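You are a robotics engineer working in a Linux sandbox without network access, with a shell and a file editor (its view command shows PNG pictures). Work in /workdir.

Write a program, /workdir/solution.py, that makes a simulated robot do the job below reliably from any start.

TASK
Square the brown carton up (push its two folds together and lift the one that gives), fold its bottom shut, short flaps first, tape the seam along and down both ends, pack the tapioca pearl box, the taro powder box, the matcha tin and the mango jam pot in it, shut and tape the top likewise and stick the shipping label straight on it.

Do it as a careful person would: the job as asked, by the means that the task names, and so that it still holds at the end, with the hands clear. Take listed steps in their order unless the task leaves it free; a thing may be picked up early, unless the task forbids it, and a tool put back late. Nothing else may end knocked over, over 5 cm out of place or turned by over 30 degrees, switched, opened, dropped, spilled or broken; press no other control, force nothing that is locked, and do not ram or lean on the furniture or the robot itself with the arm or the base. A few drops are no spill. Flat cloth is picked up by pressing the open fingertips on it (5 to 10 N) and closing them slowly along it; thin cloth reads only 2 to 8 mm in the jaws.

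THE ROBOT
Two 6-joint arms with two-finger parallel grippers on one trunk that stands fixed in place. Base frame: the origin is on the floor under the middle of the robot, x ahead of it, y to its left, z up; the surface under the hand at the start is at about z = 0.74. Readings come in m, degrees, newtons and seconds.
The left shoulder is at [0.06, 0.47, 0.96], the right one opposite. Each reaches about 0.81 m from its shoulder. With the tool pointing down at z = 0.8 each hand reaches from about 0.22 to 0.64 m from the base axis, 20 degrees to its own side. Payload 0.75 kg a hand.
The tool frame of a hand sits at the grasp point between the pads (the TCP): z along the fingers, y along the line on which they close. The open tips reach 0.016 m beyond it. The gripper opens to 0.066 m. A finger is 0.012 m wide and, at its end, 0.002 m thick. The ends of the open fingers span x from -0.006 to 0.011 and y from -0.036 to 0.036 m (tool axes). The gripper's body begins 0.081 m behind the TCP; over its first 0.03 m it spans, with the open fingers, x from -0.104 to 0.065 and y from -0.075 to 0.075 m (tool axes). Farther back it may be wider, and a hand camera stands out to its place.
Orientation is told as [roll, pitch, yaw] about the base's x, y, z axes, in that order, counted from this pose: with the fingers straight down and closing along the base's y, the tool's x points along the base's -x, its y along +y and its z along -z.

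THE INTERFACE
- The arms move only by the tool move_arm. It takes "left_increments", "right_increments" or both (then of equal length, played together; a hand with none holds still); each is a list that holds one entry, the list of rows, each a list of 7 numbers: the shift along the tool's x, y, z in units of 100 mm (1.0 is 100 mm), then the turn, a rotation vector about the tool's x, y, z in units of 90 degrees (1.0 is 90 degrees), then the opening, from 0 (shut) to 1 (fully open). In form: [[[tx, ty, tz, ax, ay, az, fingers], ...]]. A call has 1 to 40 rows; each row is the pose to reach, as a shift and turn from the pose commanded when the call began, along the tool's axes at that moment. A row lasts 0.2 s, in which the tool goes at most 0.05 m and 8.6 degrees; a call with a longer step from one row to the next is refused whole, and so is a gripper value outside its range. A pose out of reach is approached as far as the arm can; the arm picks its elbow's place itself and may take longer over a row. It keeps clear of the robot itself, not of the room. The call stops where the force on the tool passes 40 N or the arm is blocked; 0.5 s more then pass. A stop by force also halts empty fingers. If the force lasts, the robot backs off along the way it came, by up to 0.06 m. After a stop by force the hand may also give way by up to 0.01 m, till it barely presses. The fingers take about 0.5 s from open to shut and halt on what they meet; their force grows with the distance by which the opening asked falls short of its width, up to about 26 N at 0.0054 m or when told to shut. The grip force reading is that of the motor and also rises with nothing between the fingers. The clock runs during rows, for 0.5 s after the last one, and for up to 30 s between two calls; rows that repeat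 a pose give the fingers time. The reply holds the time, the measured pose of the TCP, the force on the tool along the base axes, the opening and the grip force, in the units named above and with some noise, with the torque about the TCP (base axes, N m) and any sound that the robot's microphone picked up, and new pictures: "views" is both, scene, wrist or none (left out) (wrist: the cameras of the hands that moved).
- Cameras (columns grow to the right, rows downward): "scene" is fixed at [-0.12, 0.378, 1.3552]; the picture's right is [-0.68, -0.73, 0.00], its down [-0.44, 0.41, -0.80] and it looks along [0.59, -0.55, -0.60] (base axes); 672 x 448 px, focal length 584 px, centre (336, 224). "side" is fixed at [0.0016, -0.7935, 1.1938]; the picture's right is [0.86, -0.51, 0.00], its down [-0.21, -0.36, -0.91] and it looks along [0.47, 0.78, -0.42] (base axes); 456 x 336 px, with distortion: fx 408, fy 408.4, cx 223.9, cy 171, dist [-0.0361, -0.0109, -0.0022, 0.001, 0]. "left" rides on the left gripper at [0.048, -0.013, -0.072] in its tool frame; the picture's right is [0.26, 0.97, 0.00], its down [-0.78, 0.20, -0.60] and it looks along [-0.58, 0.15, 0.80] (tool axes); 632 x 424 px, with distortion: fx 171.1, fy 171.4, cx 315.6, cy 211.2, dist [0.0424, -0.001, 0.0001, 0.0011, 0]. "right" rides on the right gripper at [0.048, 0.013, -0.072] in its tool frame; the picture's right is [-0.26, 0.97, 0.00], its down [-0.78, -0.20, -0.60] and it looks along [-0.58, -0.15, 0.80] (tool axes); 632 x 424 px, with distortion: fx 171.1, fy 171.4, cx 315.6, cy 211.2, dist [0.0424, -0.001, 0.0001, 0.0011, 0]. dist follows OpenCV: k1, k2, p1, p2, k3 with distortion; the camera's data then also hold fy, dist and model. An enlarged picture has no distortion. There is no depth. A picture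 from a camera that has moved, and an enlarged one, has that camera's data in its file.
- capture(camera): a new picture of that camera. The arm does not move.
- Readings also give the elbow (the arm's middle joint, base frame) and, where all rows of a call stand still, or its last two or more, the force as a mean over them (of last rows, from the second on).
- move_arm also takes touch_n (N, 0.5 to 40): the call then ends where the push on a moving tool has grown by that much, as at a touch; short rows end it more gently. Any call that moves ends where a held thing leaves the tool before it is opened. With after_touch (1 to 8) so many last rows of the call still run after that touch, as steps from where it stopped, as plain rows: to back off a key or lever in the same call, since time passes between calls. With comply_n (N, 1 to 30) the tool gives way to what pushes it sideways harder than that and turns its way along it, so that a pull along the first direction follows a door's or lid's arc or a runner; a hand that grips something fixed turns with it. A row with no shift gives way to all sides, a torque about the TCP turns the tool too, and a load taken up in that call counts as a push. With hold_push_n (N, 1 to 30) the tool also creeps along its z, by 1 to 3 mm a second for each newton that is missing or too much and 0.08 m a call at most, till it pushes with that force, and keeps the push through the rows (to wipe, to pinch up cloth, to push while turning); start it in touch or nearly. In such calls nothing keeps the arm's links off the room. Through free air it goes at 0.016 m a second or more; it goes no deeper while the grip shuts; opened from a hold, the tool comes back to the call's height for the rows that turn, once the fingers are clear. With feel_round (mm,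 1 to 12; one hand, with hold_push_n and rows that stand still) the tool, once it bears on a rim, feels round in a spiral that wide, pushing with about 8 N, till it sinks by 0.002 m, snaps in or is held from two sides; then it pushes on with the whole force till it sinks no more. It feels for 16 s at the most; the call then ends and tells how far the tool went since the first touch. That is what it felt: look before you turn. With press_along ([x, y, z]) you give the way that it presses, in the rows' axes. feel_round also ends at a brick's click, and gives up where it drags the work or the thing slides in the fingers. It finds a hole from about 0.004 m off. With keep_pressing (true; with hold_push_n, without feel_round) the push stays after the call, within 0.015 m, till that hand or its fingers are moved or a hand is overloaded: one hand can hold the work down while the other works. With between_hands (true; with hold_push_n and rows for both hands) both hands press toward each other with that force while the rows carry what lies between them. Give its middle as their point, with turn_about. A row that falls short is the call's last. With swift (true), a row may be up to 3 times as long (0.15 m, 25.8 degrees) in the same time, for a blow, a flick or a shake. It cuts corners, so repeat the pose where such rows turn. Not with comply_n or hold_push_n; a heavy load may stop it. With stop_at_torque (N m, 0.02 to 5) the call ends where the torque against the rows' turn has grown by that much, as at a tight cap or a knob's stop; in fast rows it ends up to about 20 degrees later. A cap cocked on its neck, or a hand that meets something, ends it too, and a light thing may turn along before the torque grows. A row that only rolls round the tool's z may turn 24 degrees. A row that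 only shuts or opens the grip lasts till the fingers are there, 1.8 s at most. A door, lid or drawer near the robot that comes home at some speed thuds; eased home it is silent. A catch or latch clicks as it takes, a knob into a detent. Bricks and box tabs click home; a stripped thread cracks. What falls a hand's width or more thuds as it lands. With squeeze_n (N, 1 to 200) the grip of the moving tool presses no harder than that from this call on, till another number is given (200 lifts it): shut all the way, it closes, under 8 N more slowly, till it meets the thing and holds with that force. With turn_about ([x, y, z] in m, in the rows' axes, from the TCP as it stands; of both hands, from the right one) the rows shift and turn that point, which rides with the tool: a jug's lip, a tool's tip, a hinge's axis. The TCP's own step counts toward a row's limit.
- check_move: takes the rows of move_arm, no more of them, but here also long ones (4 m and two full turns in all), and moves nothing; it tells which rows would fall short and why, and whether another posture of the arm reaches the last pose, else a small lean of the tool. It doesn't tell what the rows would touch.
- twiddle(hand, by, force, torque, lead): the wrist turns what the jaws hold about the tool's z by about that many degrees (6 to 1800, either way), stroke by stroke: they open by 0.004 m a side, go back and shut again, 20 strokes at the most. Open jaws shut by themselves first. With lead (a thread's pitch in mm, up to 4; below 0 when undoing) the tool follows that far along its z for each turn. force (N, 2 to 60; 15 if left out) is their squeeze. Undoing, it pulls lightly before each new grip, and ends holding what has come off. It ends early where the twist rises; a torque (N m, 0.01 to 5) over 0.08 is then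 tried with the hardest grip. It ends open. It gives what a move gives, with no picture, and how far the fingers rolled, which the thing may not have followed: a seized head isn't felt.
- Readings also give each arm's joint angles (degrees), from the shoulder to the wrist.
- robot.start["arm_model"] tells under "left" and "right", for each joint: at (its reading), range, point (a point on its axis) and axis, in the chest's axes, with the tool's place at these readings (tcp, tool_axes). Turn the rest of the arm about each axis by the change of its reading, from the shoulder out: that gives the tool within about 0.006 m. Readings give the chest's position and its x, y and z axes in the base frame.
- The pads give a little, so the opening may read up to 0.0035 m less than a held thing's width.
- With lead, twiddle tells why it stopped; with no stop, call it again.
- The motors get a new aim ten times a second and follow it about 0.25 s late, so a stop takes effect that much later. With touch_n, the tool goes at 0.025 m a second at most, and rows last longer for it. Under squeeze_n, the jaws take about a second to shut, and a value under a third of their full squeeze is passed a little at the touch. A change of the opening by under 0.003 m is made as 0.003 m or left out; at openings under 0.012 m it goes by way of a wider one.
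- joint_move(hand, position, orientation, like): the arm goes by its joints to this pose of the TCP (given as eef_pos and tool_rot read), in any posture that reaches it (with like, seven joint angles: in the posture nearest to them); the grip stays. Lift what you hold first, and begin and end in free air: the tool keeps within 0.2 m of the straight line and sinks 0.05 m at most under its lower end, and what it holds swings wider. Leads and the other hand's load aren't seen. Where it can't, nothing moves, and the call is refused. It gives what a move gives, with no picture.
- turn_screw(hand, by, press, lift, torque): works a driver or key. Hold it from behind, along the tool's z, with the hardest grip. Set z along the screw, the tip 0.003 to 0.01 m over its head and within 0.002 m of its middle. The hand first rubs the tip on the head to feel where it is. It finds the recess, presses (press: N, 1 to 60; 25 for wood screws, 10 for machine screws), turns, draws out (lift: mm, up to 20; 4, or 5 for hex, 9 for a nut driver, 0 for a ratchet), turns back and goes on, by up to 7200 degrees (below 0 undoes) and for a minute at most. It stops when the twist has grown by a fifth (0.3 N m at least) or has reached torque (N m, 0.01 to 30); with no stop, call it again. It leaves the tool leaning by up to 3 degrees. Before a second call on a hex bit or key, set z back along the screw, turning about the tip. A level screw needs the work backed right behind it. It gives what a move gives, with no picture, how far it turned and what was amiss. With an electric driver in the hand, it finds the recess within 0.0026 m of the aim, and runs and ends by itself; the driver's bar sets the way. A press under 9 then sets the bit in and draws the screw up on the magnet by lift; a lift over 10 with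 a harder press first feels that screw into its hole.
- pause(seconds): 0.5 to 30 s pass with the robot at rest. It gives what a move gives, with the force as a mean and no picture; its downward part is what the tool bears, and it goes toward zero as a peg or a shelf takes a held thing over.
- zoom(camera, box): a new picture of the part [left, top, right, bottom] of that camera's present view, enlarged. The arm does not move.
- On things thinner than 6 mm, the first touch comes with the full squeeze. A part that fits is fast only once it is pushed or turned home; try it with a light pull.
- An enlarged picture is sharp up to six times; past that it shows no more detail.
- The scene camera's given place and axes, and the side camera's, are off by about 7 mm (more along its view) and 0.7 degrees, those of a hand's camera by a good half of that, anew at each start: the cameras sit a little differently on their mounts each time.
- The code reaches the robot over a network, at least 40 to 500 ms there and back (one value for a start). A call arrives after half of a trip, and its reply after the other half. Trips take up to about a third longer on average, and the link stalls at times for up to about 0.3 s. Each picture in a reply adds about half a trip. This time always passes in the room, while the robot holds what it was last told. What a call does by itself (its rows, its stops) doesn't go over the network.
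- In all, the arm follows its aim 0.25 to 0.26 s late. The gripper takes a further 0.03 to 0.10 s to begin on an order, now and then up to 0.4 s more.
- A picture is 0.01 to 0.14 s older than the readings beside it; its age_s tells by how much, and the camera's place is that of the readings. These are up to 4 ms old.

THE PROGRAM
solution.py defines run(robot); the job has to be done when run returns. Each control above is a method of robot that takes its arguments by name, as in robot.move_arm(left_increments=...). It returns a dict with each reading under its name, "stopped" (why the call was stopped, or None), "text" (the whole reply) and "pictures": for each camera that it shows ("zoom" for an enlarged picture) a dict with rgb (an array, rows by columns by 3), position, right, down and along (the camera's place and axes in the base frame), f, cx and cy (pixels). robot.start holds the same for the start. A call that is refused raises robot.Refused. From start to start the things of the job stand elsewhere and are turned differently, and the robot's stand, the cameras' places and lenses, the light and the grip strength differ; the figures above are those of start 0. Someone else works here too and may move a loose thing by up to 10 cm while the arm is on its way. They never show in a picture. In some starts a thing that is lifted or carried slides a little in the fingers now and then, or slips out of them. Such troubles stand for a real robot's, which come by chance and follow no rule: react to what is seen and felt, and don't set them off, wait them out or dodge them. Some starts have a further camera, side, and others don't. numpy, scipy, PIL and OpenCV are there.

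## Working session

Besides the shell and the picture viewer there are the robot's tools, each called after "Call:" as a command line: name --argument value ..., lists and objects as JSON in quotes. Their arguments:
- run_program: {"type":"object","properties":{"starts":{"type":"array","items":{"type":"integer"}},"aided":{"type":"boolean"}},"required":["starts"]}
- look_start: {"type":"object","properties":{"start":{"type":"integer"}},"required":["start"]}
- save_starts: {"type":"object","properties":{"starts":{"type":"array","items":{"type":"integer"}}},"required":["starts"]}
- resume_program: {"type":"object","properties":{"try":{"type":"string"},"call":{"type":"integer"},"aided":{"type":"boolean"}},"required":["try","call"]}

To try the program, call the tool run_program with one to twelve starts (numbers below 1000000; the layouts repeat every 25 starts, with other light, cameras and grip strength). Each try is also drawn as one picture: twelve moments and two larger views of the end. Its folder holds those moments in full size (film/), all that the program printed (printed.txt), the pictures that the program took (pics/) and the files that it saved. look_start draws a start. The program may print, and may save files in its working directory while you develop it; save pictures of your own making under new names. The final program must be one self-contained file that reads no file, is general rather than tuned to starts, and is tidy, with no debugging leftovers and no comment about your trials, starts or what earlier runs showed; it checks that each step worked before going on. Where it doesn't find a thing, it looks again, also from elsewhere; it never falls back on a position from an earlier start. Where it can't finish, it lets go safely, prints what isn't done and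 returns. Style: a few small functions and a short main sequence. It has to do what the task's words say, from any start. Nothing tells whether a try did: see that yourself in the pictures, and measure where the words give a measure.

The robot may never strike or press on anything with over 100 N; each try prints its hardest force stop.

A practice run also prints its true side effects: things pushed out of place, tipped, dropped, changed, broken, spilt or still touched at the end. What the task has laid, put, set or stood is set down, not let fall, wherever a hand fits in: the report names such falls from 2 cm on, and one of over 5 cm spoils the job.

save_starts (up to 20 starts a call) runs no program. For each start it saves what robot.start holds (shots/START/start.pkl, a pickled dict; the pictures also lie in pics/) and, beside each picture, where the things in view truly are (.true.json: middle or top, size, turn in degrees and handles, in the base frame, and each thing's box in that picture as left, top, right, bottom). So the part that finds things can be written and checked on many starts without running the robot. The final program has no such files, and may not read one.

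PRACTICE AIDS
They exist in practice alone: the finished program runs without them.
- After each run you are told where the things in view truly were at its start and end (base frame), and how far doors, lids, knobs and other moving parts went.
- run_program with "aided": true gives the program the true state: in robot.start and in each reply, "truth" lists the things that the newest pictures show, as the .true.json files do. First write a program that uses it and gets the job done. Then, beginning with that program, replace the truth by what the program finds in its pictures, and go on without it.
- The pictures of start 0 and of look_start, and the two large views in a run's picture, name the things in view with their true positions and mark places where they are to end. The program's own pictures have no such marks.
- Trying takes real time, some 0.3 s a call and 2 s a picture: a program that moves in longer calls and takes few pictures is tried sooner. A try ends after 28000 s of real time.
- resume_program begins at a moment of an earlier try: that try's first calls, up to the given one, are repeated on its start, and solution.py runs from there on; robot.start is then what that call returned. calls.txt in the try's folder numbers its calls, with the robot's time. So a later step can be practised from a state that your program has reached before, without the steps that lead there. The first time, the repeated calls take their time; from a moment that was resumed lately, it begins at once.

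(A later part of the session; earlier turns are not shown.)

```bash
cd /workdir && cat src/d_square.py src/e_flaps.py src/f_goods.py
```

```text
# ---------------------------------------------------------------- squaring and turning the carton

def slant(angle):
    """From the middle of a standing carton to the middle of its left wall, if its corners have this angle."""
    return level(angle) * (WIDTH + CARD) / 2


def pin_pose(flat, along, inward=0.0, height=0.007):
    """The left fingertips on the narrow ledge that the lowest flap shows. A flat carton's x points away."""
    return flat.pose(vec(inward - HEIGHT / 2 - FLAP + 0.002, along, height), tool(-25, 48, 55), 0)


def fold_pose(flat, across, angle=0, gap=0.001, height=0.003):
    """The right fingertips at the right fold, which has risen by this angle."""
    reach = WIDTH - 0.02 * np.clip((angle - 15) / 30, 0, 1)
    a = np.radians(angle)
    return flat.pose(vec(across, -LENGTH / 2 - WIDTH * np.cos(a) - gap, height + reach * np.sin(a)), tool(90, 15), 1)


def open_sleeve(rig, flat, along, across):
    """The left hand keeps the left fold in place; the right one pushes the other toward it and lifts it."""
    left, right = rig.left, rig.right
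    rig.travel(right, *fold_pose(flat, across, gap=0.012, height=0.1))
    rig.travel(left, *pin_pose(flat, along, height=0.07))
    rig.move({left: [pin_pose(flat, along, -0.005)]}, step=0.01)
    rig.move({left: [pin_pose(flat, along, 0.004)]}, step=0.002)
    left.push = -18 * Z
    rig.move({left: [pin_pose(flat, along, 0.004, 0.005)]})
    rig.move({right: [fold_pose(flat, across, gap=0.012)]}, step=0.012)
    rig.move({right: [fold_pose(flat, across)]}, step=0.004)
    for angle in (0, 10, 20, 30, 45, 60, 75, 90, 100, 110):
        right.push = flat.axes @ Y * 11 * np.clip((65 - angle) / 40, 0, 1)
        rig.move({right: [fold_pose(flat, across, angle)]}, step=0.008)
    rig.call('pause', seconds=15)
    rig.move({right: [fold_pose(flat, across, angle) for angle in range(100, 39, -10)]
              + [fold_pose(flat, across, 40, 0.02, 0.07)]}, step=0.012)
    left.push = 0 * Z
    rig.move({left: [pin_pose(flat, along, height=0.015), pin_pose(flat, along, -0.01, 0.12)]})


def stand_up(rig, lying, edge, depth, goal):
    """Pinch the upper flap of a lying carton and stand the carton up with that flap on top.

    edge: where to take the flap; depth: from there to the carton's far end; goal: that point's place at the
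    end, with x pointing out of the carton.
    """
    arm, rot, bite = rig.right, tool(22, 90, -90), 0.04
    rig.travel(arm, *lying.pose(edge - 0.03 * rot[:, 2], rot, 1))
    rig.move({arm: [lying.pose(edge + bite * X, rot)]}, step=0.012)
    rig.go(arm, grip=0)
    if not 0.0012 < arm.width < 0.008:
        raise Failed('the flap is not in the fingers')
    depth -= bite
    path = []
    for angle in range(0, 91, 10):
        s, c = np.sin(np.radians(angle)), np.cos(np.radians(angle))
        tips = lying.at(*(edge + bite * X))
        tips += (vec(0.25 + edge[2], goal.centre[1], 0) - tips) * (1 - c)
        tips[2] = TABLE + depth * s + edge[2] * c + 0.02 + 0.05 * s
        path.append(Place(tips, lying.yaw).pose(0 * Z, turn(Y, angle) @ rot))
    for t in np.arange(1, 7) / 6:
        place = Place(tips + (goal.at(0, 0, depth + 0.07) - tips) * t * t, lying.yaw + (goal.yaw - lying.yaw) * t)
        path.append(place.pose(0 * Z, turn(Y, 90) @ rot))
    rig.move({arm: path}, step=0.015)
    rig.go(arm, arm.aim[0] - 0.07 * Z, step=0.01)


def overbend(rig, rim, angle):
    """The walls spring back: with a long flap in each hand, bend them well past square, in the air."""
    left, right = rig.left, rig.right

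    def pinch(height):
        return rim.pose(slant(angle) + vec(-0.04, 0, height), tool(0, 35), 1)

    rig.travel(left, *pinch(FLAP + 0.03))
    rig.move({left: [pinch(FLAP - 0.03)]}, step=0.012)
    rig.go(left, grip=0)
    if not 0.0012 < left.width < 0.008:
        raise Failed('the flap is not in the fingers')
    held = {left: left.aim[0], right: right.aim[0]}

    def bend(to, shift, torque=0):
        apart = 2 * slant(to) - 0.1 * X
        for arm, side in ((left, 1), (right, -1)):
            arm.push = side * rim.axes @ apart * torque / (0.2 * slant(to)[1])
        rig.move({arm: [(held[arm] + side * rim.axes @ (slant(to) - slant(angle)) + shift, None, None)]
                  for arm, side in ((left, 1), (right, -1))}, step=0.012)

    bend(angle, 0.06 * Z)
    for to in np.linspace(angle, 137, 7)[1:]:
        bend(to, 0.06 * Z, 0.27 * min(1, (to - angle) / 50))
    rig.call('pause', seconds=15)
    for to in np.linspace(137, 89, 5)[1:]:
        bend(to, 0.06 * Z, 0.27 * (to - 89) / 48)
    for height in (0.06, 0.003):
        bend(89, (WORK.centre - rim.centre) * (1, 1, 0) + height * Z)
    rig.move({arm: [(None, None, 0.5)] for arm in held})
    rig.move({arm: [(arm.aim[0] + 0.07 * Z, None, None)] for arm in held})


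def clamp(rig, middle, tilt, force=0, gap=0.0, roll=0, go=True):
    """Both hands on the long walls. Tilted fingertips reach further, but slide on the card."""
    poses = {}
    for arm, side in ((rig.left, 1), (rig.right, -1)):
        rot = turn(Y, roll - 22 * side) @ tool(-90 * side, 90 - tilt)
        out = WIDTH / 2 + CARD + gap + 0.005 * np.sin(np.radians(tilt))
        poses[arm] = middle.pose(side * out * Y, rot, 1)
        arm.push = middle.axes @ Y * -side * force
    if go:
        rig.move({arm: [pose] for arm, pose in poses.items()}, step=0.012)
    return poses


def shove(rig, start, goal, tilt=42):
    """Slide the carton over the table between both hands, which end at this tilt and stay on it."""
    for arm, pose in clamp(rig, start, 42, gap=0.025, go=False).items():
        rig.travel(arm, *pose)
    clamp(rig, start, 42)
    for t in np.linspace(0, 1, 6):
        place = Place(start.centre + (goal.centre - start.centre) * t, start.yaw + (goal.yaw - start.yaw) * t)
        clamp(rig, place, 42 + (tilt - 42) * t * t, force=8)


def tip_over(rig, rim):
    """Lay the carton, which stands bottom up, on its far end. Gives its place."""
    start = Place(rim.at(-0.01, 0, -0.05), rim.yaw)
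    middle = Place((0.37, -0.17, start.centre[2]), -10)
    shove(rig, start, middle, tilt=4)
    for roll in range(0, 91, 15):
        a = np.radians(roll)
        height = 0.14 * np.cos(a) + 0.1335 * np.sin(a)
        place = Place(middle.at(0.03 * roll / 90, 0, height - 0.14 + 0.02), middle.yaw)
        clamp(rig, place, 4, force=10, roll=roll)
    place = Place(place.at(0, 0, -0.021), place.yaw)
    for force, gap in ((10, 0), (0, 0), (0, 0.03)):
        clamp(rig, place, 4, force, gap, roll=90)
    return place


# ---------------------------------------------------------------- the carton's flaps

def fold_short_flap(rig, rim, end, depth):
    """Pinch the flap and turn it, which can't skew the carton; then crease it with one finger."""
    arm, upright = rig.right, tool(90, 29)
    hinge = vec(end * LENGTH / 2, 0.03, -CARD)

    def bend(angle):
        return turn(Y, -end * angle)

    def pinch(angle, reach=0.056):
        return rim.pose(hinge + bend(angle) @ vec(end * CARD / 2, 0, reach), bend(angle) @ upright)

    def press(angle, lean=0, width=0.048):
        tips = hinge + bend(angle) @ vec(end * CARD, 0, 0.056) - bend(lean) @ X * end * width / 2
        return rim.pose(tips, bend(lean) @ upright, width / OPEN)

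    rig.travel(arm, *pinch(0, 0.11)[:2], 1)
    rig.move({arm: [pinch(0)]}, step=0.012)
    rig.go(arm, grip=0)
    rig.move({arm: [pinch(angle) for angle in range(8, 57, 8)]}, step=0.015)
    arm.push = rim.axes @ bend(60) @ X * -end * 4
    rig.move({arm: [pinch(57)] + [press(56 + 18 * t ** 0.7, 56 * (1 - t), 0.01 + 0.038 * min(1, 1.3 * t))
                                  for t in np.arange(1, 13) / 12]})
    arm.push = -5 * Z
    rig.move({arm: [press(angle) for angle in np.linspace(84, depth, 7)]}, step=0.012)
    rig.call('pause', seconds=12)
    arm.push = 0 * Z
    rig.move({arm: [press(angle) for angle in np.linspace(depth - 14, 62, 5)]})
    rig.go(arm, arm.aim[0] + 0.1 * Z)


def fold_short_flaps(rig, rim, depth):
    """The left hand bears on the edge of a long flap, so that the carton stays where it is."""
    pos, rot, _ = rim.pose(vec(0, 0.064, FLAP + 0.0065), tool(-80, 85))
    rig.travel(rig.left, pos + 0.03 * Z, rot, 1)
    rig.go(rig.left, pos, step=0.01)
    rig.left.push = -14 * Z
    rig.go(rig.left)
    for end in (-1, 1):
        fold_short_flap(rig, rim, end, depth)
    rig.left.push = 0 * Z
    rig.go(rig.left, pos + 0.03 * Z)


def on_flap(side, angle, gap=CARD, reach=0.06):
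    """A point on the outside of the left (1) or right (-1) long flap."""
    return side * WIDTH / 2 * Y + turn(X, side * angle) @ vec(0, side * gap, reach)


def beside(rim, side, *point, **options):
    rot, grip = (tool(-68, 74), 0) if side > 0 else (tool(90, 25), 1)
    return rim.pose(on_flap(side, *point, **options), rot, grip)


def push_long_flap(rig, rim, arm, side):
    """One hand folds the flap while the other takes up its push."""
    other = rig.other(arm)
    for angle in (0, 20, 40, 60, 80, 88):
        push = turn(X, side * angle) @ Y * -side * 7.5 * (angle > 0)
        arm.push, other.push = rim.axes @ push, rim.axes @ Y * -push[1]
        rig.move({arm: [beside(rim, side, angle)], other: [(None, None, None)]}, step=0.008)
    other.push = 0 * Z


def fold_long_flaps(rig, rim):
    """Ends with the left hand holding both flaps shut."""
    left, right = rig.left, rig.right

    def wedge(height, grip):
        return rim.pose(vec(0, -0.008, height), tool(90, 6), grip)

    def astride(angle, gap=CARD):
        rot = tool(-40, 40)
        return rim.pose(on_flap(1, angle, gap) - 0.05 * X - OPEN / 2 * rot[:, 1], rot, 1)

    # The short flaps would jam the first long one: the right fingers spread between them and hold them down.
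    rig.travel(left, *beside(rim, 1, 0, 0.03))
    rig.travel(right, *wedge(0.11, 0.5))
    rig.move({right: [wedge(-0.006, 0.5)]}, step=0.015)
    rig.go(right, grip=1)
    rig.move({right: [wedge(-0.02, 1)]}, step=0.005)
    push_long_flap(rig, rim, left, 1)
    rig.go(right, grip=0.5)
    rig.move({right: [wedge(0.11, 0.5)]})
    rig.travel(right, *beside(rim, -1, 0, 0.03))
    left.push = 0 * Z
    rig.move({left: [beside(rim, 1, *point) for point in
                     ((75,), (60,), (45,), (20, 0.01), (0, 0.02, 0.02), (0, 0.015, -0.012), (0, 0.005, -0.012))]})
    push_long_flap(rig, rim, right, -1)
    right.push = -12 * Z
    rig.move({left: [beside(rim, 1, 0, 0.03, -0.012), beside(rim, 1, 0, 0.025, 0.05), astride(40, 0.02)],
              right: [beside(rim, -1, 90)] * 3})
    left.push = -6 * Z
    rig.move({left: [astride(angle) for angle in range(50, 91, 10)]}, step=0.01)
    left.push, right.push = -18 * Z, 0 * Z
    rig.go(left)
    rig.move({right: [beside(rim, -1, 90, 0.05, 0.01)]})


# ---------------------------------------------------------------- the goods

GOODS = {'tapioca pearl box': (0.095, 0.052, 0.04), 'taro powder box': (0.085, 0.05, 0.036),
         'matcha tin': (0.054, 0.054, 0.041), 'mango jam pot': (0.054, 0.054, 0.041)}
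BITE = 0.007                            # from the top of a thing down to the grasp point
PACKING = 15, 180                       # the lean and roll with which a hand fits into the carton


def hold(name, place, spin, lean, roll):
    """The pose of a hand that holds one of the goods across its width."""
    return place.at(0, 0, GOODS[name][2] - BITE), place.axes @ tool(spin, lean, roll)


def solid(name, place):
    size = vec(*GOODS[name])
    if size[0] > size[1]:
        return [box(place.at(0, 0, size[2] / 2), place.axes, size)]
    return [box(place.at(0, 0, size[2] / 2), turn(Z, a), size * (0.92, 0.4, 1)) for a in range(0, 180, 45)]


def ease(rig, arm, name, pos, rot):
    """How well an arm can come down to this pose; below 0 it can't."""
    room = Room(FIXTURES[1:] + [b for key, boxes in rig.things.items() if key != name for b in boxes], NOTHING)
    postures = [posture(arm.side, pos + up * Z, rot) for up in (0, 0.07)]
    joints = min(map(margin, postures))
    if joints < 8:
        return -1
    return min((joints - 8) / 20, room.clearance(balls(arm.side, postures[0], OPEN)) / 0.015, 1)


def grips(name, styles):
    length, width, _ = GOODS[name]
    return [(spin, *style) for spin in range(0, 360, 180 if length > width else 20) for style in styles]


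def best_grip(rig, arm, name, place, styles):
    return max((ease(rig, arm, name, *hold(name, place, *grip)), grip) for grip in grips(name, styles))


def plan_carry(rig, name, place, spots):
    """The best arm, grip and spot for bringing a thing to one of the spots, which are (merit, place)."""
    styles = [(lean, roll) for lean in (0, 15, 30, 45) for roll in (0, 180)]
    takes = sorted(((ease(rig, arm, name, *hold(name, place, *grip)) - 0.002 * grip[1], k, grip)
                    for k, arm in enumerate((rig.left, rig.right)) for grip in grips(name, styles)), reverse=True)
    best, plan = 0, None
    for take, k, grip in takes[:30]:
        arm = (rig.left, rig.right)[k]
        for merit, spot in spots:
            if min(take, merit) > best + 0.01:
                value = min(take, merit, ease(rig, arm, name, *hold(name, spot, *grip)))
                if value > best:
                    best, plan = value, (arm, grip, spot)
    return plan


def pick(rig, arm, name, place, grip):
    pos, rot = hold(name, place, *grip)
    rig.travel(arm, pos + 0.07 * Z, rot, 1)
    rig.go(arm, pos, step=0.012)
    rig.go(arm, grip=0)
    length, width, height = GOODS[name]
    if abs(arm.width - width) > 0.006:
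        raise Failed(f'the {name} is not in the fingers')
    del rig.things[name]
    arm.load = [(*rot.T @ (place.at(end * (length - width) / 2, 0, height / 2) - pos), 0.033) for end in (-1, 1)]
    arm.weight = 1.3, np.zeros(3)
    rig.go(arm, pos + 0.07 * Z)


def put(rig, arm, pos, rot, way=(0.07 * Z,), grip=1):
    """Come down by way of these offsets, let go and go back."""
    rig.travel(arm, pos + way[0], rot)
    rig.move({arm: [(pos + offset, rot, None) for offset in (*way[1:], 0.015 * Z)]}, step=0.012)
    arm.load, arm.weight = [], (0, np.zeros(3))
    rig.go(arm, pos, step=0.005)
    rig.go(arm, grip=grip)
    rig.move({arm: [(pos + offset, rot, None) for offset in way[::-1]]}, step=0.02)


def stow(rig, name, carton, end, side):
    """The hand is nearly as wide as the carton: it swings its fingers aside and threads in end by end."""
    _, width, height = GOODS[name]
    swing = turn(X, 15 * side)
    pos = vec(end * 0.055, side * 0.012, 2 * CARD) + swing @ vec(0, side * width / 2, height - BITE)
    way = [carton.axes @ vec(0, side * out, up) for out, up in
           ((0.002, 0.21), (0.002, 0.08), (-0.009, 0.068), (-0.009, 0.04), (0, 0.03))]
    put(rig, rig.right, carton.at(*pos), carton.axes @ swing @ tool(90 - 90 * end, *PACKING), way, 1)
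```

```bash
cd /workdir && cat src/g_tape.py src/h_label.py src/z_dev.py
```

```text
# ---------------------------------------------------------------- the tape gun

ROLLER = vec(0.233, -0.032, 0)          # from the middle of the handle: x along it, z along the roll's axis
GUN = [(0.122, 0.026, 0, 0.06), (0.185, -0.015, 0, 0.035), (0.222, -0.025, 0, 0.033),
       (-0.045, 0, 0, 0.022), (0, 0, 0, 0.022)]
GUN_HEIGHT = 0.029
GUN_GRASP = vec(0.046, 0, 0.001), tool(0, 42, 180)
END = LENGTH / 2 + CARD + 0.012         # the roller's middle when it touches an end wall


def gun_boxes(place):
    return [box(place.at(0, 0, 0), place.axes, (0.125, 0.02, 0.032)),
            *(box(place.at(0.122, 0.026, 0), place.axes @ turn(Z, a), (0.098, 0.042, 0.058)) for a in range(0, 180, 45)),
            box(place.at(0.2, -0.018, 0), place.axes, (0.095, 0.06, 0.058))]


def carry_gun(arm, grasp):
    """grasp: the hand's pose in the gun's frame."""
    def in_hand(point):
        return grasp[1].T @ (point - grasp[0])

    arm.load = [(*in_hand(ball[:3]), ball[3]) for ball in GUN]
    arm.weight, arm.point = (3.0, in_hand(vec(0.11, 0.01, 0))), in_hand(ROLLER)


def take_gun(rig, place):
    arm, pos, rot = rig.right, place.at(*GUN_GRASP[0]), place.axes @ GUN_GRASP[1]
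    rig.travel(arm, pos + 0.09 * Z, rot, 0.8)
    rig.go(arm, pos, step=0.012)
    rig.go(arm, grip=0)
    if abs(arm.width - 0.02) > 0.005:
        raise Failed('the tape gun is not in the fingers')
    del rig.things['gun']
    carry_gun(arm, GUN_GRASP)
    rig.go(arm, pos + 0.09 * Z, step=0.012)


def put_gun_back(rig, place):
    arm, pos, rot = rig.right, place.at(*GUN_GRASP[0]), place.axes @ GUN_GRASP[1]
    rig.travel(arm, pos + 0.11 * Z, rot)
    rig.go(arm, pos + 0.03 * Z, step=0.012)
    arm.load, arm.weight, arm.point = [], (0, 0 * Z), TIP * Z
    rig.go(arm, pos, step=0.008)
    rig.go(arm, grip=0.8)
    rig.go(arm, pos + 0.1 * Z)
    rig.things['gun'] = gun_boxes(place)


def gun_pose(top, grasp, along, height, slope):
    """The roller is at this point of the seam; at slope 90 the handle stands straight over it."""
    axes = top.axes @ turn(Y, slope) @ turn(X, 90)
    return top.at(along, 0, height) + axes @ (grasp[0] - ROLLER), axes @ grasp[1], None


def hold_aside(rig, top):
    """The left hand leaves the seam and bears on the carton next to it."""
    left, rot = rig.left, tool(-30, 65)
    left.push = 0 * Z
    rig.move({left: [(left.aim[0] + 0.03 * Z, None, None), (left.aim[0] + top.axes @ vec(0, 0.1, 0.03), None, None)]})
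    rig.move({left: [top.pose(vec(0, 0.064, 0.02), turn(Z, -35) @ rot), top.pose(vec(0, 0.064, 0), turn(Z, -35) @ rot)]},
             step=0.015)
    left.push = -18 * Z
    rig.go(left)


def tape_seam(rig, top, grasp):
    """From the far wall over the top and down the near wall. Tape that unrolls is heard."""
    arm = rig.right

    def roll(points, push, step=0.008):
        arm.push = top.axes @ push
        reply = rig.move({arm: [gun_pose(top, grasp, *point) for point in points]}, step=step)
        return rig.heard(reply, 'rip')

    rig.travel(arm, *gun_pose(top, grasp, END + 0.025, 0.05, 100))
    roll([(END + 0.025, -0.03, 120), (END + 0.012, -0.044, 135)], 0 * X, 0.025)
    for force in range(3, 10):
        if roll([(END - 0.002, -0.046 + force / 1000, 135)], -force * X, 0.004):
            break
    else:
        raise Failed('the tape does not stick')
    counts = [roll([(END - 0.002, -0.002, 135)], Z - (force + 1) * X)]
    roll([(END - 0.001, 0.01, 130), (END - 0.008, 0.018, 125), (END - 0.018, 0.017, 120)], Z - 2 * X)
    roll([(END - 0.02, 0.012, 120)], -2 * X - 6 * Z)
    counts.append(roll([(0.07, 0.012, 100), (0.01, 0.012, 85)], -1.5 * X - 6 * Z))
    hold_aside(rig, top)
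    counts.append(roll([(-0.06, 0.012, 65), (-0.105, 0.012, 45), (-0.125, 0.012, 35)], -0.5 * X - 5 * Z))
    roll([(-0.142, 0.008, 30)], -Z)
    roll([(-0.142, -0.006, 30), (-0.13, -0.006, 30)], 0 * X)
    counts.append(roll([(0.008 - END, -0.007, 30)], 5 * X) + roll([(0.008 - END, -0.037, 30)], 5 * X - Z))
    roll([(-END - 0.025, -0.037, 40)], 0 * X)
    roll([(-END - 0.04, 0.05, 45), (-END - 0.04, 0.13, 45)], 0 * X, 0.015)
    return counts


# ---------------------------------------------------------------- the label

LABEL = 0.114, 0.076
LABEL_HEIGHT = 0.075
LABEL_PLACE = vec(-0.02, 0.041, 0)     # on the left long flap, beside the seam
LABEL_END = vec(0.009 - LABEL[0] / 2, 0, 0)


def take_label(rig, label):
    """Pinch the end that stands out over the feeder and draw the label off."""
    arm, rot = rig.left, tool(0, 72, 90)
    rig.travel(arm, *label.pose(LABEL_END + vec(-0.045, 0, 0.015), rot, 0.45))
    rig.move({arm: [label.pose(LABEL_END + 0.002 * Z, rot)]}, step=0.008)
    rig.go(arm, grip=0)
    rig.move({arm: [label.pose(LABEL_END + vec(-back, 0, up), rot) for back, up in
                    ((0.02, 0.012), (0.07, 0.04), (0.1, 0.13))]}, step=0.012)
    arm.load = [(0, y, z, 0.045) for y, z in ((0, 0.04), (0.03, 0.085), (-0.03, 0.085))]


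def lay_label(rig, top):
    """The far end, which droops, lands first. The right hand holds the label down while the left lets go."""
    left, right, rot = rig.left, rig.right, tool(0, 66, 90)

    def pinch(*offset, grip=None):
        return top.pose(LABEL_PLACE + LABEL_END + offset, rot, grip)

    def press(along, across, height, grip=0):
        return top.pose(LABEL_PLACE + vec(along, across, height), tool(90, 20), grip)

    rig.travel(left, *pinch(0.02, 0, 0.1))
    rig.move({left: [pinch(0.022, 0, 0.065), pinch(0.009, 0, 0.045), pinch(0.002, 0, 0.022), pinch(0, 0, 0.005)]},
             step=0.006)
    left.load = []
    rig.travel(right, *press(0.02, 0, 0.05))
    rig.move({right: [press(0.02, 0, 0.001)]}, step=0.008)
    right.push = -7 * Z
    rig.go(right)
    rig.move({left: [pinch(0, 0, 0.008, grip=0.15)]})
    rig.move({left: [pinch(-0.03, 0, 0.01), pinch(-0.06, 0, 0.06)]}, step=0.006)
    rig.travel(left, vec(0.3, 0.2, 1.0), tool(-60, 20))
    dabs = [press(along, across, height, 0.85) for across in (0.02, -0.02) for along in (0.021, 0.007, -0.007, -0.021)
            for height in (0.025, 0, -0.001, 0, 0.025)]
    rig.move({right: [press(0.02, 0, 0.025)] + dabs}, step=0.012)
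    right.push = 0 * Z
    rig.go(right, right.aim[0] + 0.1 * Z)


# ---- DEV
import pickle, traceback, os
np.set_printoptions(precision=4, suppress=True, linewidth=200)
LOG=[]; _out=[]; TRUTH={}; STATES={}
def log(*a): _out.append(' '.join(str(v) for v in a))
_call=Rig.call
def _note(r):
    for t in r.get('truth') or []: TRUTH[t['name'].replace('brown carton ','')]=t
def _devcall(self,name,**k):
    r=_call(self,name,**k); _note(r); self.n=getattr(self,'n',0)+1
    LOG.append(dict(n=self.n,name=name,args=k,reply={a:b for a,b in r.items() if a!='pictures'},arms={a.side:dict(a.__dict__) for a in(self.left,self.right)},things=dict(self.things)))
    if r.get('stopped'): log(f'[{self.n}] STOP',r['stopped'][:150])
    for l in r['text'].split('\n'):
        if ':' not in l or any(w in l for w in('sound','heard','short','held','left the')):
            if name not in('zoom','capture') and l!=r.get('stopped'): log(f'[{self.n}] TEXT',l[:200])
    return r
Rig.call=_devcall
def show(rig,tag,*arms):
    for a in arms:
        p,R=a.pose()
        log(f'[{rig.n}] {tag} {a.side[0]}',np.round(p,3),'err',np.round((p-a.aim[0])*1e3).astype(int),np.round(np.degrees(rotvec(R@a.aim[1].T)),1),'F',a.force,'w',a.width,'q',np.round(a.q).astype(int))
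def angles(tag="",keys=None):
    log('   ',tag,' '.join(''.join(w[0] for w in k.split())+f"={t['now']:.1f}" for k,t in sorted(TRUTH.items()) if 'now' in t and abs(t['now'])>1.6 and k not in('left wall','back wall')),'| C',TRUTH['brown carton']['centre'],TRUTH['brown carton']['yaw'],TRUTH['brown carton']['tilt'])
def snap(rig,cam='scene'): return rig.call('capture',camera=cam)
def resume(rig,run,n):
    L=[e for e in pickle.load(open(f'/workdir/runs/{run}/log.pkl','rb')) if e['n']<=n]
    for a in(rig.left,rig.right): a.__dict__.update(L[-1]['arms'][a.side])
    rig.things=L[-1].get('things',{})
    for e in L: _note(e['reply'])
    LOG.extend(L); rig.n=n
CAL={9:dict(right=[-0.5,0.2,0.2,1.7,-0.3,-0.8],left=[0.9,0.6,-0.5,-3,0.2,3]),3:dict(right=[0,0,.7,.7,-1.5,-4.3],left=[.6,.9,-.6,-3.1,.9,.2])}
def usecal(rig,s):
    for a in(rig.left,rig.right): a.offset=np.array(CAL[s][a.side],float); a.restart()
def run(robot):
    rig=Rig(robot); rig.n=0; _note(robot.start)
    try: main(rig)
    except Exception: log(traceback.format_exc())
    finally:
        pickle.dump(LOG,open('log.pkl','wb')); open('out.txt','w').write('\n'.join(_out)+'\n')
def zoomat(rig,cam,P,half,pic=None):
    pic=pic or snap(rig,cam)['pictures'][cam]
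    H,W=pic['rgb'].shape[:2]; u,v=project(pic,P); hv=half*H/W
    l=np.clip(u-half,0,W-2*half); t=np.clip(v-hv,0,H-2*hv)
    rig.call('zoom',camera=cam,box=[int(x) for x in(l,t,l+2*half,t+2*hv)]); return pic
def carton():
    c=vec(*TRUTH['brown carton']['centre']); c[2]=TABLE
    u=level(TRUTH['brown carton']['yaw']); return c,u,np.cross(Z,u)
tip=lambda p,Rm:p-Rm[:,2]*TIP
def low(Rm,w=.034): return Rm[:,1]*(-np.sign(Rm[2,1]))*w
def frame(z,y):
    z=unit(z); y=unit(y-z*(y@z)); return np.column_stack([np.cross(y,z),y,z])
def trace(side,poses):
    out=[poses[0]]
    for a,b in zip(poses,poses[1:]): out+=[p[0] for p in between([a[:2]],[b[:2]],.03)]
    return np.array([posture(side,*p[:2]) for p in out])
def score(side,poses,verbose=True):
    t=trace(side,poses); m=min(margin(q) for q in t)
    if verbose: log('plan',side,round(m),'min',t.min(0).round(),'max',t.max(0).round(),'step',np.abs(np.diff(t,axis=0)).max(initial=0).round())
    return m
def truebox(t):
    return box(t['centre'],turn(Z,t['yaw']),t['size'])
def goods(rig):
    for k in('tapioca pearl box','taro powder box','matcha tin','mango jam pot','label feeder'):
        if k in TRUTH: rig.things[k]=[truebox(TRUTH[k])]
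    rig.things['board']=[box((.85,-.1,.9),np.eye(3),(.3,.6,.4))]
def standing():
    t=TRUTH; c=(vec(*t['brown carton']['centre'])+vec(*t['back wall']['centre']))/2; c[2]=TABLE
    u=level(t['brown carton']['yaw']); return c,u
def flap(name):
    t=TRUTH[name]; c,u=standing(); h=vec(*t['pivot']); e=unit(vec(*t['axis'][:2],0)); n=np.cross(e,Z)
    if (c-h)@n<0: n=-n
    return h,n,t['now']
def must(r):
    if r['stopped'] or 'short by' in r['text']: raise Failed('stop')
    return r
def clear(side,poses,boxes,load=(),fingers=True):
    """least clearance (mm) of the ball model to each named box"""
    out={}
    for name,bx in boxes.items():
        room=Room([bx],np.array([[9,9,9,0.]])); m=9
        for p in poses:
            w=(p[2] if len(p)>2 and p[2] is not None else 0)*OPEN
            B=balls(side,posture(side,p[0],p[1]),w,load)
            if not fingers: B=np.delete(B,range(7,13),0)
            m=min(m,room.clearance(B))
        out[name]=int(m*1000)
    return out
def truerim(rig,H):
    snap(rig); c,u=standing(); rim=Place(c+H*Z,wrap(heading(u),180))
    w=max((vec(*TRUTH[k]['centre']) for k in('brown carton','back wall')),key=lambda p:p[1]); rim.centre[:2]=(w-.08675*rim.axes@Y)[:2]
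    rig.things['carton']=[box(c+(H+FLAP)/2*Z,rim.axes,(.26,.18,H+FLAP))]; return rim
def true_flat(rig):
    snap(rig); t=TRUTH['brown carton']; return Place((*t['centre'][:2],TABLE),t['yaw']+90)
def cartonpose():
    t=TRUTH; f,b,l,r=(vec(*t[k]['centre']) for k in('brown carton','back wall','left wall','right wall'))
    y=unit(f-b); x=unit(l-r); x=unit(x-y*(x@y)); return (f+b)/2,np.column_stack([x,y,np.cross(x,y)])
def trueplace(name): t=TRUTH[name]; return Place((*t['centre'][:2],TABLE),t['yaw'])
def truegun(rig):
    snap(rig,'right'); t=TRUTH['red tape gun']; return Place(t['handles'][0],t['yaw'])
def truegrasp(rig):
    snap(rig,'right'); t=TRUTH['red tape gun']; p,Rm=rig.right.pose(); G=Rm@GUN_GRASP[1].T
    h=vec(*t['handles'][0]); d=G.T@(vec(*t['centre'])-h); k=np.degrees(np.arctan2(-d[2],d[0])); j=np.degrees(np.arctan2(d[1],d[0]))-10.6
    G=G@turn(Y,k)@turn(Z,j); log('grasp sag %.1f twist %.1f'%(k,j),G.T@(p-h)); return G.T@(p-h),G.T@Rm
def rollerat(rig,top,tag):
    snap(rig,'right'); t=TRUTH['red tape gun']; p,Rm=rig.right.pose(); G=Rm@(turn(Y,-12)@GUN_GRASP[1]).T
    h=vec(*t['handles'][0]); d=G.T@(vec(*t['centre'])-h); k=np.degrees(np.arctan2(-d[2],d[0])); j=np.degrees(np.arctan2(d[1],d[0]))-10.6
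    G=G@turn(Y,k)@turn(Z,j); r=h+G@ROLLER; u=top.axes.T@G[:,0]
    log('  ',tag,'roller',np.round(top.axes.T@(r-top.centre)*1e3),'sag %.0f twist %.0f beta %.0f'%(k,j,np.degrees(np.arctan2(-u[2],u[0]))),'w',np.round(top.axes.T@G[:,2],2),'F',np.round(top.axes.T@rig.right.force,1))
```

```bash
cd /workdir && for f in tools/mk.sh tools/last.sh tools/film.sh tools/mont.py tools/dry.py tools/data.py exp/e36.py exp/e35.py exp/e29.py exp/e30.py; do echo "=== $f"; cat $f; done; ls exp tmp
```

```text
=== tools/mk.sh
#!/bin/bash
cd /workdir; cat src/[a-y]_*.py src/z_dev.py "$@" > solution.py; python3 -m py_compile solution.py
=== tools/last.sh
#!/bin/bash
# prints out.txt of the last run and makes a montage of its pictures (pattern in $3)
cd /workdir; d=$(ls -dt runs/*/ | head -1); echo $d; cat $d/out.txt
f=$(ls $d/pics/*.png | grep -v '/000_' | grep -E "${3:-.}"); [ -n "$f" ] && python3 tools/mont.py tmp/m1.png ${1:-3} ${2:-0.9} $f
=== tools/film.sh
#!/bin/bash
cd /workdir; d=$(ls -dt runs/*/ | head -1); echo $d; cut -c1-200 $d/out.txt 2>/dev/null
python3 tools/mont.py tmp/m1.png 4 ${1:-.5} $d/film/*.png
=== tools/mont.py
import sys, numpy as np
from PIL import Image, ImageDraw
def mont(files, out, cols=3, scale=1.0, labels=None):
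    ims=[Image.open(f).convert('RGB') if isinstance(f,str) else Image.fromarray(f) for f in files]
    w=int(max(i.width for i in ims)*scale); h=int(max(i.height for i in ims)*scale)
    rows=(len(ims)+cols-1)//cols
    M=Image.new('RGB',(w*cols,h*rows))
    for k,i in enumerate(ims):
        i=i.resize((int(i.width*scale),int(i.height*scale)),Image.LANCZOS)
        d=ImageDraw.Draw(i)
        lab=labels[k] if labels else (files[k][-40:] if isinstance(files[k],str) else str(k))
        d.rectangle([0,0,6*len(lab)+4,12],fill=(0,0,0)); d.text((2,0),lab,fill=(255,255,0))
        M.paste(i,((k%cols)*w,(k//cols)*h))
    M.save(out)
if __name__=='__main__':
    mont(sys.argv[4:],sys.argv[1],int(sys.argv[2]),float(sys.argv[3]))
=== tools/dry.py
exec(open('/workdir/tools/dev.py').read())
class Dry(Rig):
    """kinematics only: reports joint ranges and table clearance for each move"""
    def __init__(self,verbose=1):
        s=pickle.load(open('/workdir/shots/9/start.pkl','rb')); self.robot=None; self.verbose=verbose
        self.left,self.right=Arm('left',s),Arm('right',s); self.things={}; self.worst=[]
        for a in(self.left,self.right):
            a.trace=[]
            def adv(p,r,a=a):
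                c=Arm.advance(a,p,r); a.trace.append(a.aim_q); return c
            a.advance=adv
    def call(self,name,**k):
        for a in(self.left,self.right): a.q=a.aim_q; a.width=a.grip*OPEN
        return dict(stopped=None,text='heard: rip snap')
    def move(self,paths,**k):
        import inspect
        for a in paths: a.trace=[a.aim_q]
        r=Rig.move(self,paths,**k); st=inspect.stack(); f=next(s for s in st[1:] if s.function not in('go','travel','move'))
        for a in paths:
            t=np.array(a.trace); o=self.other(a); far=np.array([[9,9,9,0.]])
            B=[balls(a.side,q,a.width,a.load) for q in t]; nb=[np.delete(b,range(7,13),0) for b in B]
            tab=min(Room(FIXTURES,far).clearance(b) for b in nb); oth=Room([box((9,9,9),np.eye(3),(1,1,1))],balls(o.side,o.aim_q,o.width,o.load)).clearance(B[-1])
            m=min(map(margin,t)); step=np.abs(np.diff(t,axis=0)).max(initial=0)
            self.worst.append((m,tab,oth,step))
            if self.verbose>1 or self.verbose and(m<12 or tab<.015 or oth<.015 or step>20):
                print(f'{f.function}:{f.lineno} {a.side[0]} margin {m:.0f} table {tab*1e3:.0f} other {oth*1e3:.0f} step {step:.0f}',t.min(0).round().astype(int),t.max(0).round().astype(int))
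        return r
=== tools/data.py
exec(open('/workdir/tools/dev.py').read())
import os
class FakeArm:
    def __init__(s,side): s.side=side; s.offset=np.zeros(6); s.mount=np.zeros(6); s.table=None; s.base=np.zeros(3)
    tool_at=Arm.tool_at
def dataset(run,arms=None,first=0):
    L=getlog(run); T={}; arms=arms or {s:FakeArm(s) for s in('left','right')}; V=[]
    fs=[f for f in sorted(glob.glob(f'/workdir/runs/{run}/pics/*.png')) if '/000_' not in f]
    caps=[e for e in L if e['name'] in('capture','zoom')]; caps=caps[len(caps)-len(fs):]
    for e in L:
        for t in e['reply'].get('truth') or []: T[t['name']]=t
        if any(e is c for c in caps):
            f=fs.pop(0); c=e['args']['camera']
            if c in arms and e['n']>=first:
                arms[c].q=e['arms'][c]['q']; v=View(arms[c],loadpic(f)); v.file=f; v.truth=dict(T); v.n=e['n']; V.append(v)
    return arms,V,T
RUNS=[f'075_start{s}' for s in(0,3,4,8,9,12,15,18,21,24)]
def draw(V,m,zoom=1,centre=None,half=None):
    ims=[]; P=m.edges(m.numbers)[0]
    for v,mk,pl in zip(V,*m.found):
        im=cv2.resize(v.cam['rgb'],None,fx=zoom,fy=zoom,interpolation=cv2.INTER_CUBIC)
        r=(P[mk]-v.eye)@v.axes; e=(r*pl).sum(1)/np.linalg.norm(r,axis=1)/PIXEL
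        for p,ee in zip((project(v.cam,P[mk])+.5)*zoom-.5,e): cv2.circle(im,(int(round(p[0])),int(round(p[1]))),1,(0,0,255) if abs(ee)<1 else(255,0,0),-1)
        if half:
            c=np.clip(project(v.cam,P.mean(0)),half,(632-half,424-half)).astype(int)*zoom; im=im[c[1]-half*zoom:c[1]+half*zoom,c[0]-half*zoom:c[0]+half*zoom]
        ims.append(im)
    return ims
PAL=np.array([(0,0,0),(90,140,100),(170,120,70),(60,70,110),(255,255,255),(240,230,150),(170,110,220),(0,200,0),(255,140,0),(220,0,0),(0,255,255)],np.uint8)
def sheet(ims,cols,scale,out='/workdir/tmp/m1.png'):
    ims=[cv2.resize(i,None,fx=scale,fy=scale,interpolation=cv2.INTER_AREA) for i in ims]
    while len(ims)%cols: ims.append(ims[0]*0)
    cv2.imwrite(out,np.vstack([np.hstack(ims[i:i+cols]) for i in range(0,len(ims),cols)])[...,::-1])

def calibrated(run):
    arms,V,T=dataset(run); f=f'/workdir/tmp/cal_{run}.pkl'
    if not os.path.exists(f):
        t=T['brown carton']; sh=Model(lambda n:[(lying_boxes(spot(n),2),'card','table')],vec(t['centre'][0]*1e3,t['centre'][1]*1e3,t['yaw']+90),(.1,.1,.02))
        fit(V[:12],sh,(24,12,6,3,2,2),list(arms.values())); pickle.dump({s:(a.base,a.offset,a.mount) for s,a in arms.items()},open(f,'wb'))
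    for s,c in pickle.load(open(f,'rb')).items(): arms[s].base,arms[s].offset,arms[s].mount=c
    for v in V: v.locate()
    return arms,V,T
=== exp/e36.py
PARK={'left':(vec(.36,.24,1.06),tool(-45,15)),'right':(vec(.36,-.42,1.06),tool(30,15))}
SURVEY={'left':[((.5,.31,1.04),(-90,65,-130)),((.44,.01,.93),(-110,20,40)),((.28,-.1,1.0),(-10,65,-170)),((.27,-.09,.97),(-40,50,-50)),((.28,-.11,1.02),(-120,55,-170))],
 'right':[((.33,-.55,1),(90,60,50)),((.32,-.12,.95),(-40,70,120)),((.39,-.23,.94),(-50,45,-160)),((.29,.05,.93),(120,5,180)),((.51,-.37,.95),(70,60,-160))]}
def main(rig):
    rig.things['all']=[box((.85,-.1,.9),np.eye(3),(.44,.9,.5)),box((.5,0,TABLE),np.eye(3),(1,1.4,.17))]
    for arm in(rig.left,rig.right): rig.travel(arm,*PARK[arm.side])
    rig.call('pause',seconds=.5)
    for c in('scene','left','right'): snap(rig,c)
    for arm in(rig.left,rig.right):
        for p,a in SURVEY[arm.side]:
            rig.travel(arm,vec(*p),tool(*a)); rig.call('pause',seconds=.5); show(rig,'s',arm); snap(rig,arm.side)
        rig.travel(arm,*PARK[arm.side])
=== exp/e35.py
def DEV(rig,tag): snap(rig); angles(tag); show(rig,tag,rig.left,rig.right)
def main(rig):
    resume(rig,'018_start9',7); L,R=rig.left,rig.right
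    for a in(L,R): a.load=[]; a.weight=(0,0*Z); a.point=TIP*Z; a.restart()
    goods(rig); flat=true_flat(rig); log(flat.centre,flat.yaw)
    rig.things['gun']=gun_boxes(Place((.328,-.55,.769),10)); rig.things['carton']=[box(flat.at(0,-.085,.007),flat.axes,(.273,.41,.014))]
    open_sleeve(rig,flat,0,-.03); flat=true_flat(rig); angles('open'); a=TRUTH['right wall']['now']; log(a,flat.centre,flat.yaw)
    up=vec(0,-WIDTH*np.cos(np.radians(a)),WIDTH*np.sin(np.radians(a))+CARD*1.5); log(TRUTH['back wall']['centre'],flat.at(*up))
    rig.things['carton']=[box(flat.at(*(up/2)),flat.axes,(.273,.24-up[1],up[2]))]
    rig.travel(L,vec(.3,.15,1.1),tool(-60,20))
    a=np.degrees(np.arcsin(np.sin(np.radians(a))+.022/WIDTH)); up=vec(0,-WIDTH*np.cos(np.radians(a)),WIDTH*np.sin(np.radians(a))+CARD*1.5)
    slant=level(a)*(WIDTH+CARD)/2
    stand_up(rig,flat,up+vec(-.1365,.06,0),.273,Place(WORK.at(*(vec(.06,0,0)-slant))+.04*X,WORK.yaw-90)); snap(rig); angles('up'); show(rig,'',R)
    c,u=standing(); rim=Place(c+.1865*Z,wrap(heading(u),180)); log(rim.centre,rim.yaw); a=TRUTH['right wall']['now']
    rig.things['carton']=[box(rim.at(0,0,-.05),rim.axes,(.32,.16,.273))]
    overbend(rig,rim,a); snap(rig); angles('square'); rig.call('pause',seconds=10); snap(rig); angles('10s')
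    show(rig,'free',L,R); L.sent=(L.sent[0]+vec(.004,0,.006),L.sent[1]); L.lost=True; rig.travel(L,vec(.35,.1,1.05),tool(-50,20)); show(rig,'anchored',L)
=== exp/e29.py
def main(rig):
    resume(rig,'059_start9',196); L,R=rig.left,rig.right
    rim=truerim(rig,HINGE+CARD); rig.things['carton']=[box(rim.at(0,0,-.095),rim.axes,(.247,.177,.19))]
    rig.things['gun']=[box((.417,-.517,.769),turn(Z,10),(.307,.125,.058))]
    place=tip_over(rig,rim); snap(rig); angles('tipped'); c,C=cartonpose(); log(place.centre,c,C)
    lying=Place((*c[:2],TABLE),wrap(heading(C[:,1])-90,180))
    rig.things['carton']=[box(lying.at(-.0415,0,.1235),lying.axes,(.19,.177,.247))]
    rig.move({a:[(a.aim[0]+.1*Z+.03*s*Y,None,None)] for a,s in((L,1),(R,-1))})
    rig.travel(L,vec(.3,.15,1.1),tool(-60,20))
    P=Place((.36,-.23,TABLE),-20)
    stand_up(rig,lying,vec(-.129,0,.2452),.1825,Place(P.at(.1217,0,0),P.yaw)); snap(rig); angles('up'); show(rig,'',R)
    rig.go(R,grip=.6); rig.go(R,R.aim[0]+.07*Z); snap(rig); angles('free'); log(TRUTH['inside'])
=== exp/e30.py
def trueplace(name): t=TRUTH[name]; return Place((*t['centre'][:2],TABLE),t['yaw'])
def main(rig):
    resume(rig,'063_start9',230); L,R=rig.left,rig.right
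    rim=truerim(rig,.1035); P=Place(rim.centre-.1035*Z,rim.yaw); log(P.centre,P.yaw)
    for n in GOODS: rig.things[n]=solid(n,trueplace(n))
    for name,(end,side) in zip(GOODS,((1,1),(-1,1),(1,-1),(-1,-1))):
        snap(rig); place=trueplace(name); e,g=best_grip(rig,R,name,place,[PACKING]); log(name,'direct',e,g)
        if e<.3:
            spots=[]
            for a in(-.08,-.04,0):
                for yaw in(0,-30,30):
                    s=Place(P.at(a,.2,0),P.yaw+yaw); spots.append((best_grip(rig,R,name,s,[PACKING])[0],s))
            pass
            arm,g,s=plan_carry(rig,name,place,spots); log(arm.side,g,s.centre,s.yaw)
            if arm is L: rig.travel(R,vec(.35,-.3,1.08),tool(30,10))
            pick(rig,arm,name,place,g); show(rig,'picked',arm); put(rig,arm,*hold(name,s,*g)); rig.things[name]=solid(name,s)
            if arm is L: rig.travel(L,vec(.3,.2,1.0),tool(-60,20))
            snap(rig); place=trueplace(name); log('at',place.centre,place.yaw); e,g=best_grip(rig,R,name,place,[PACKING])
        pick(rig,R,name,place,g); show(rig,'picked',R)
        stow(rig,name,P,end,side); snap(rig,'right'); t=TRUTH[name]; log('in',P.axes.T@(vec(*t['centre'])-P.centre),t['yaw'],t['tilt']); angles()
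    rig.travel(R,P.at(0,0,.3),tool(30,0)); snap(rig,'right')
    for name in GOODS: t=TRUTH[name]; log('in',P.axes.T@(vec(*t['centre'])-P.centre),t['yaw'],t['tilt'])
    rim=truerim(rig,.1035); shove(rig,Place(rim.at(0,0,-.02),rim.yaw),Place(WORK.at(0,0,.0835),WORK.yaw)); w=Place(WORK.at(0,0,.0835),WORK.yaw); clamp(rig,w,42); clamp(rig,w,42,gap=.03)
    rim=truerim(rig,.1035); log(rim.centre,rim.yaw); angles()
exp:
e1.py
e10.py
e11.py
e12.py
e13.py
e14.py
e15.py
e16.py
e17.py
e18.py
e19.py
e2.py
e20.py
e21.py
e22.py
e23.py
e24.py
e25.py
e26.py
e27.py
e28.py
e29.py
e3.py
e30.py
e31.py
e32.py
e33.py
e34.py
e35.py
e36.py
e4.py
e5.py
e6.py
e7.py
e8.py
e9.py
fliplib.py
gunlib.py

tmp:
006_start3.png
006_start9.png
cal_075_start0.pkl
cal_075_start12.pkl
cal_075_start15.pkl
cal_075_start18.pkl
cal_075_start21.pkl
cal_075_start24.pkl
cal_075_start3.pkl
cal_075_start4.pkl
cal_075_start8.pkl
cal_075_start9.pkl
calib.pkl
cals.pkl
d1.py
d2.py
design.py
design2.py
dl.txt
dr.txt
f1.py
free.pkl
free.png
g1.py
g2.py
lay.py
layouts.pkl
m1.png
m2.png
obs.pkl
p1.py
p2.py
s1.py
s2.py
v1.py
v10.py
v11.py
v12.py
v2.py
v3.py
v4.py
v5.py
v6.py
v7.py
v8.py
v9.py
world.pkl
```

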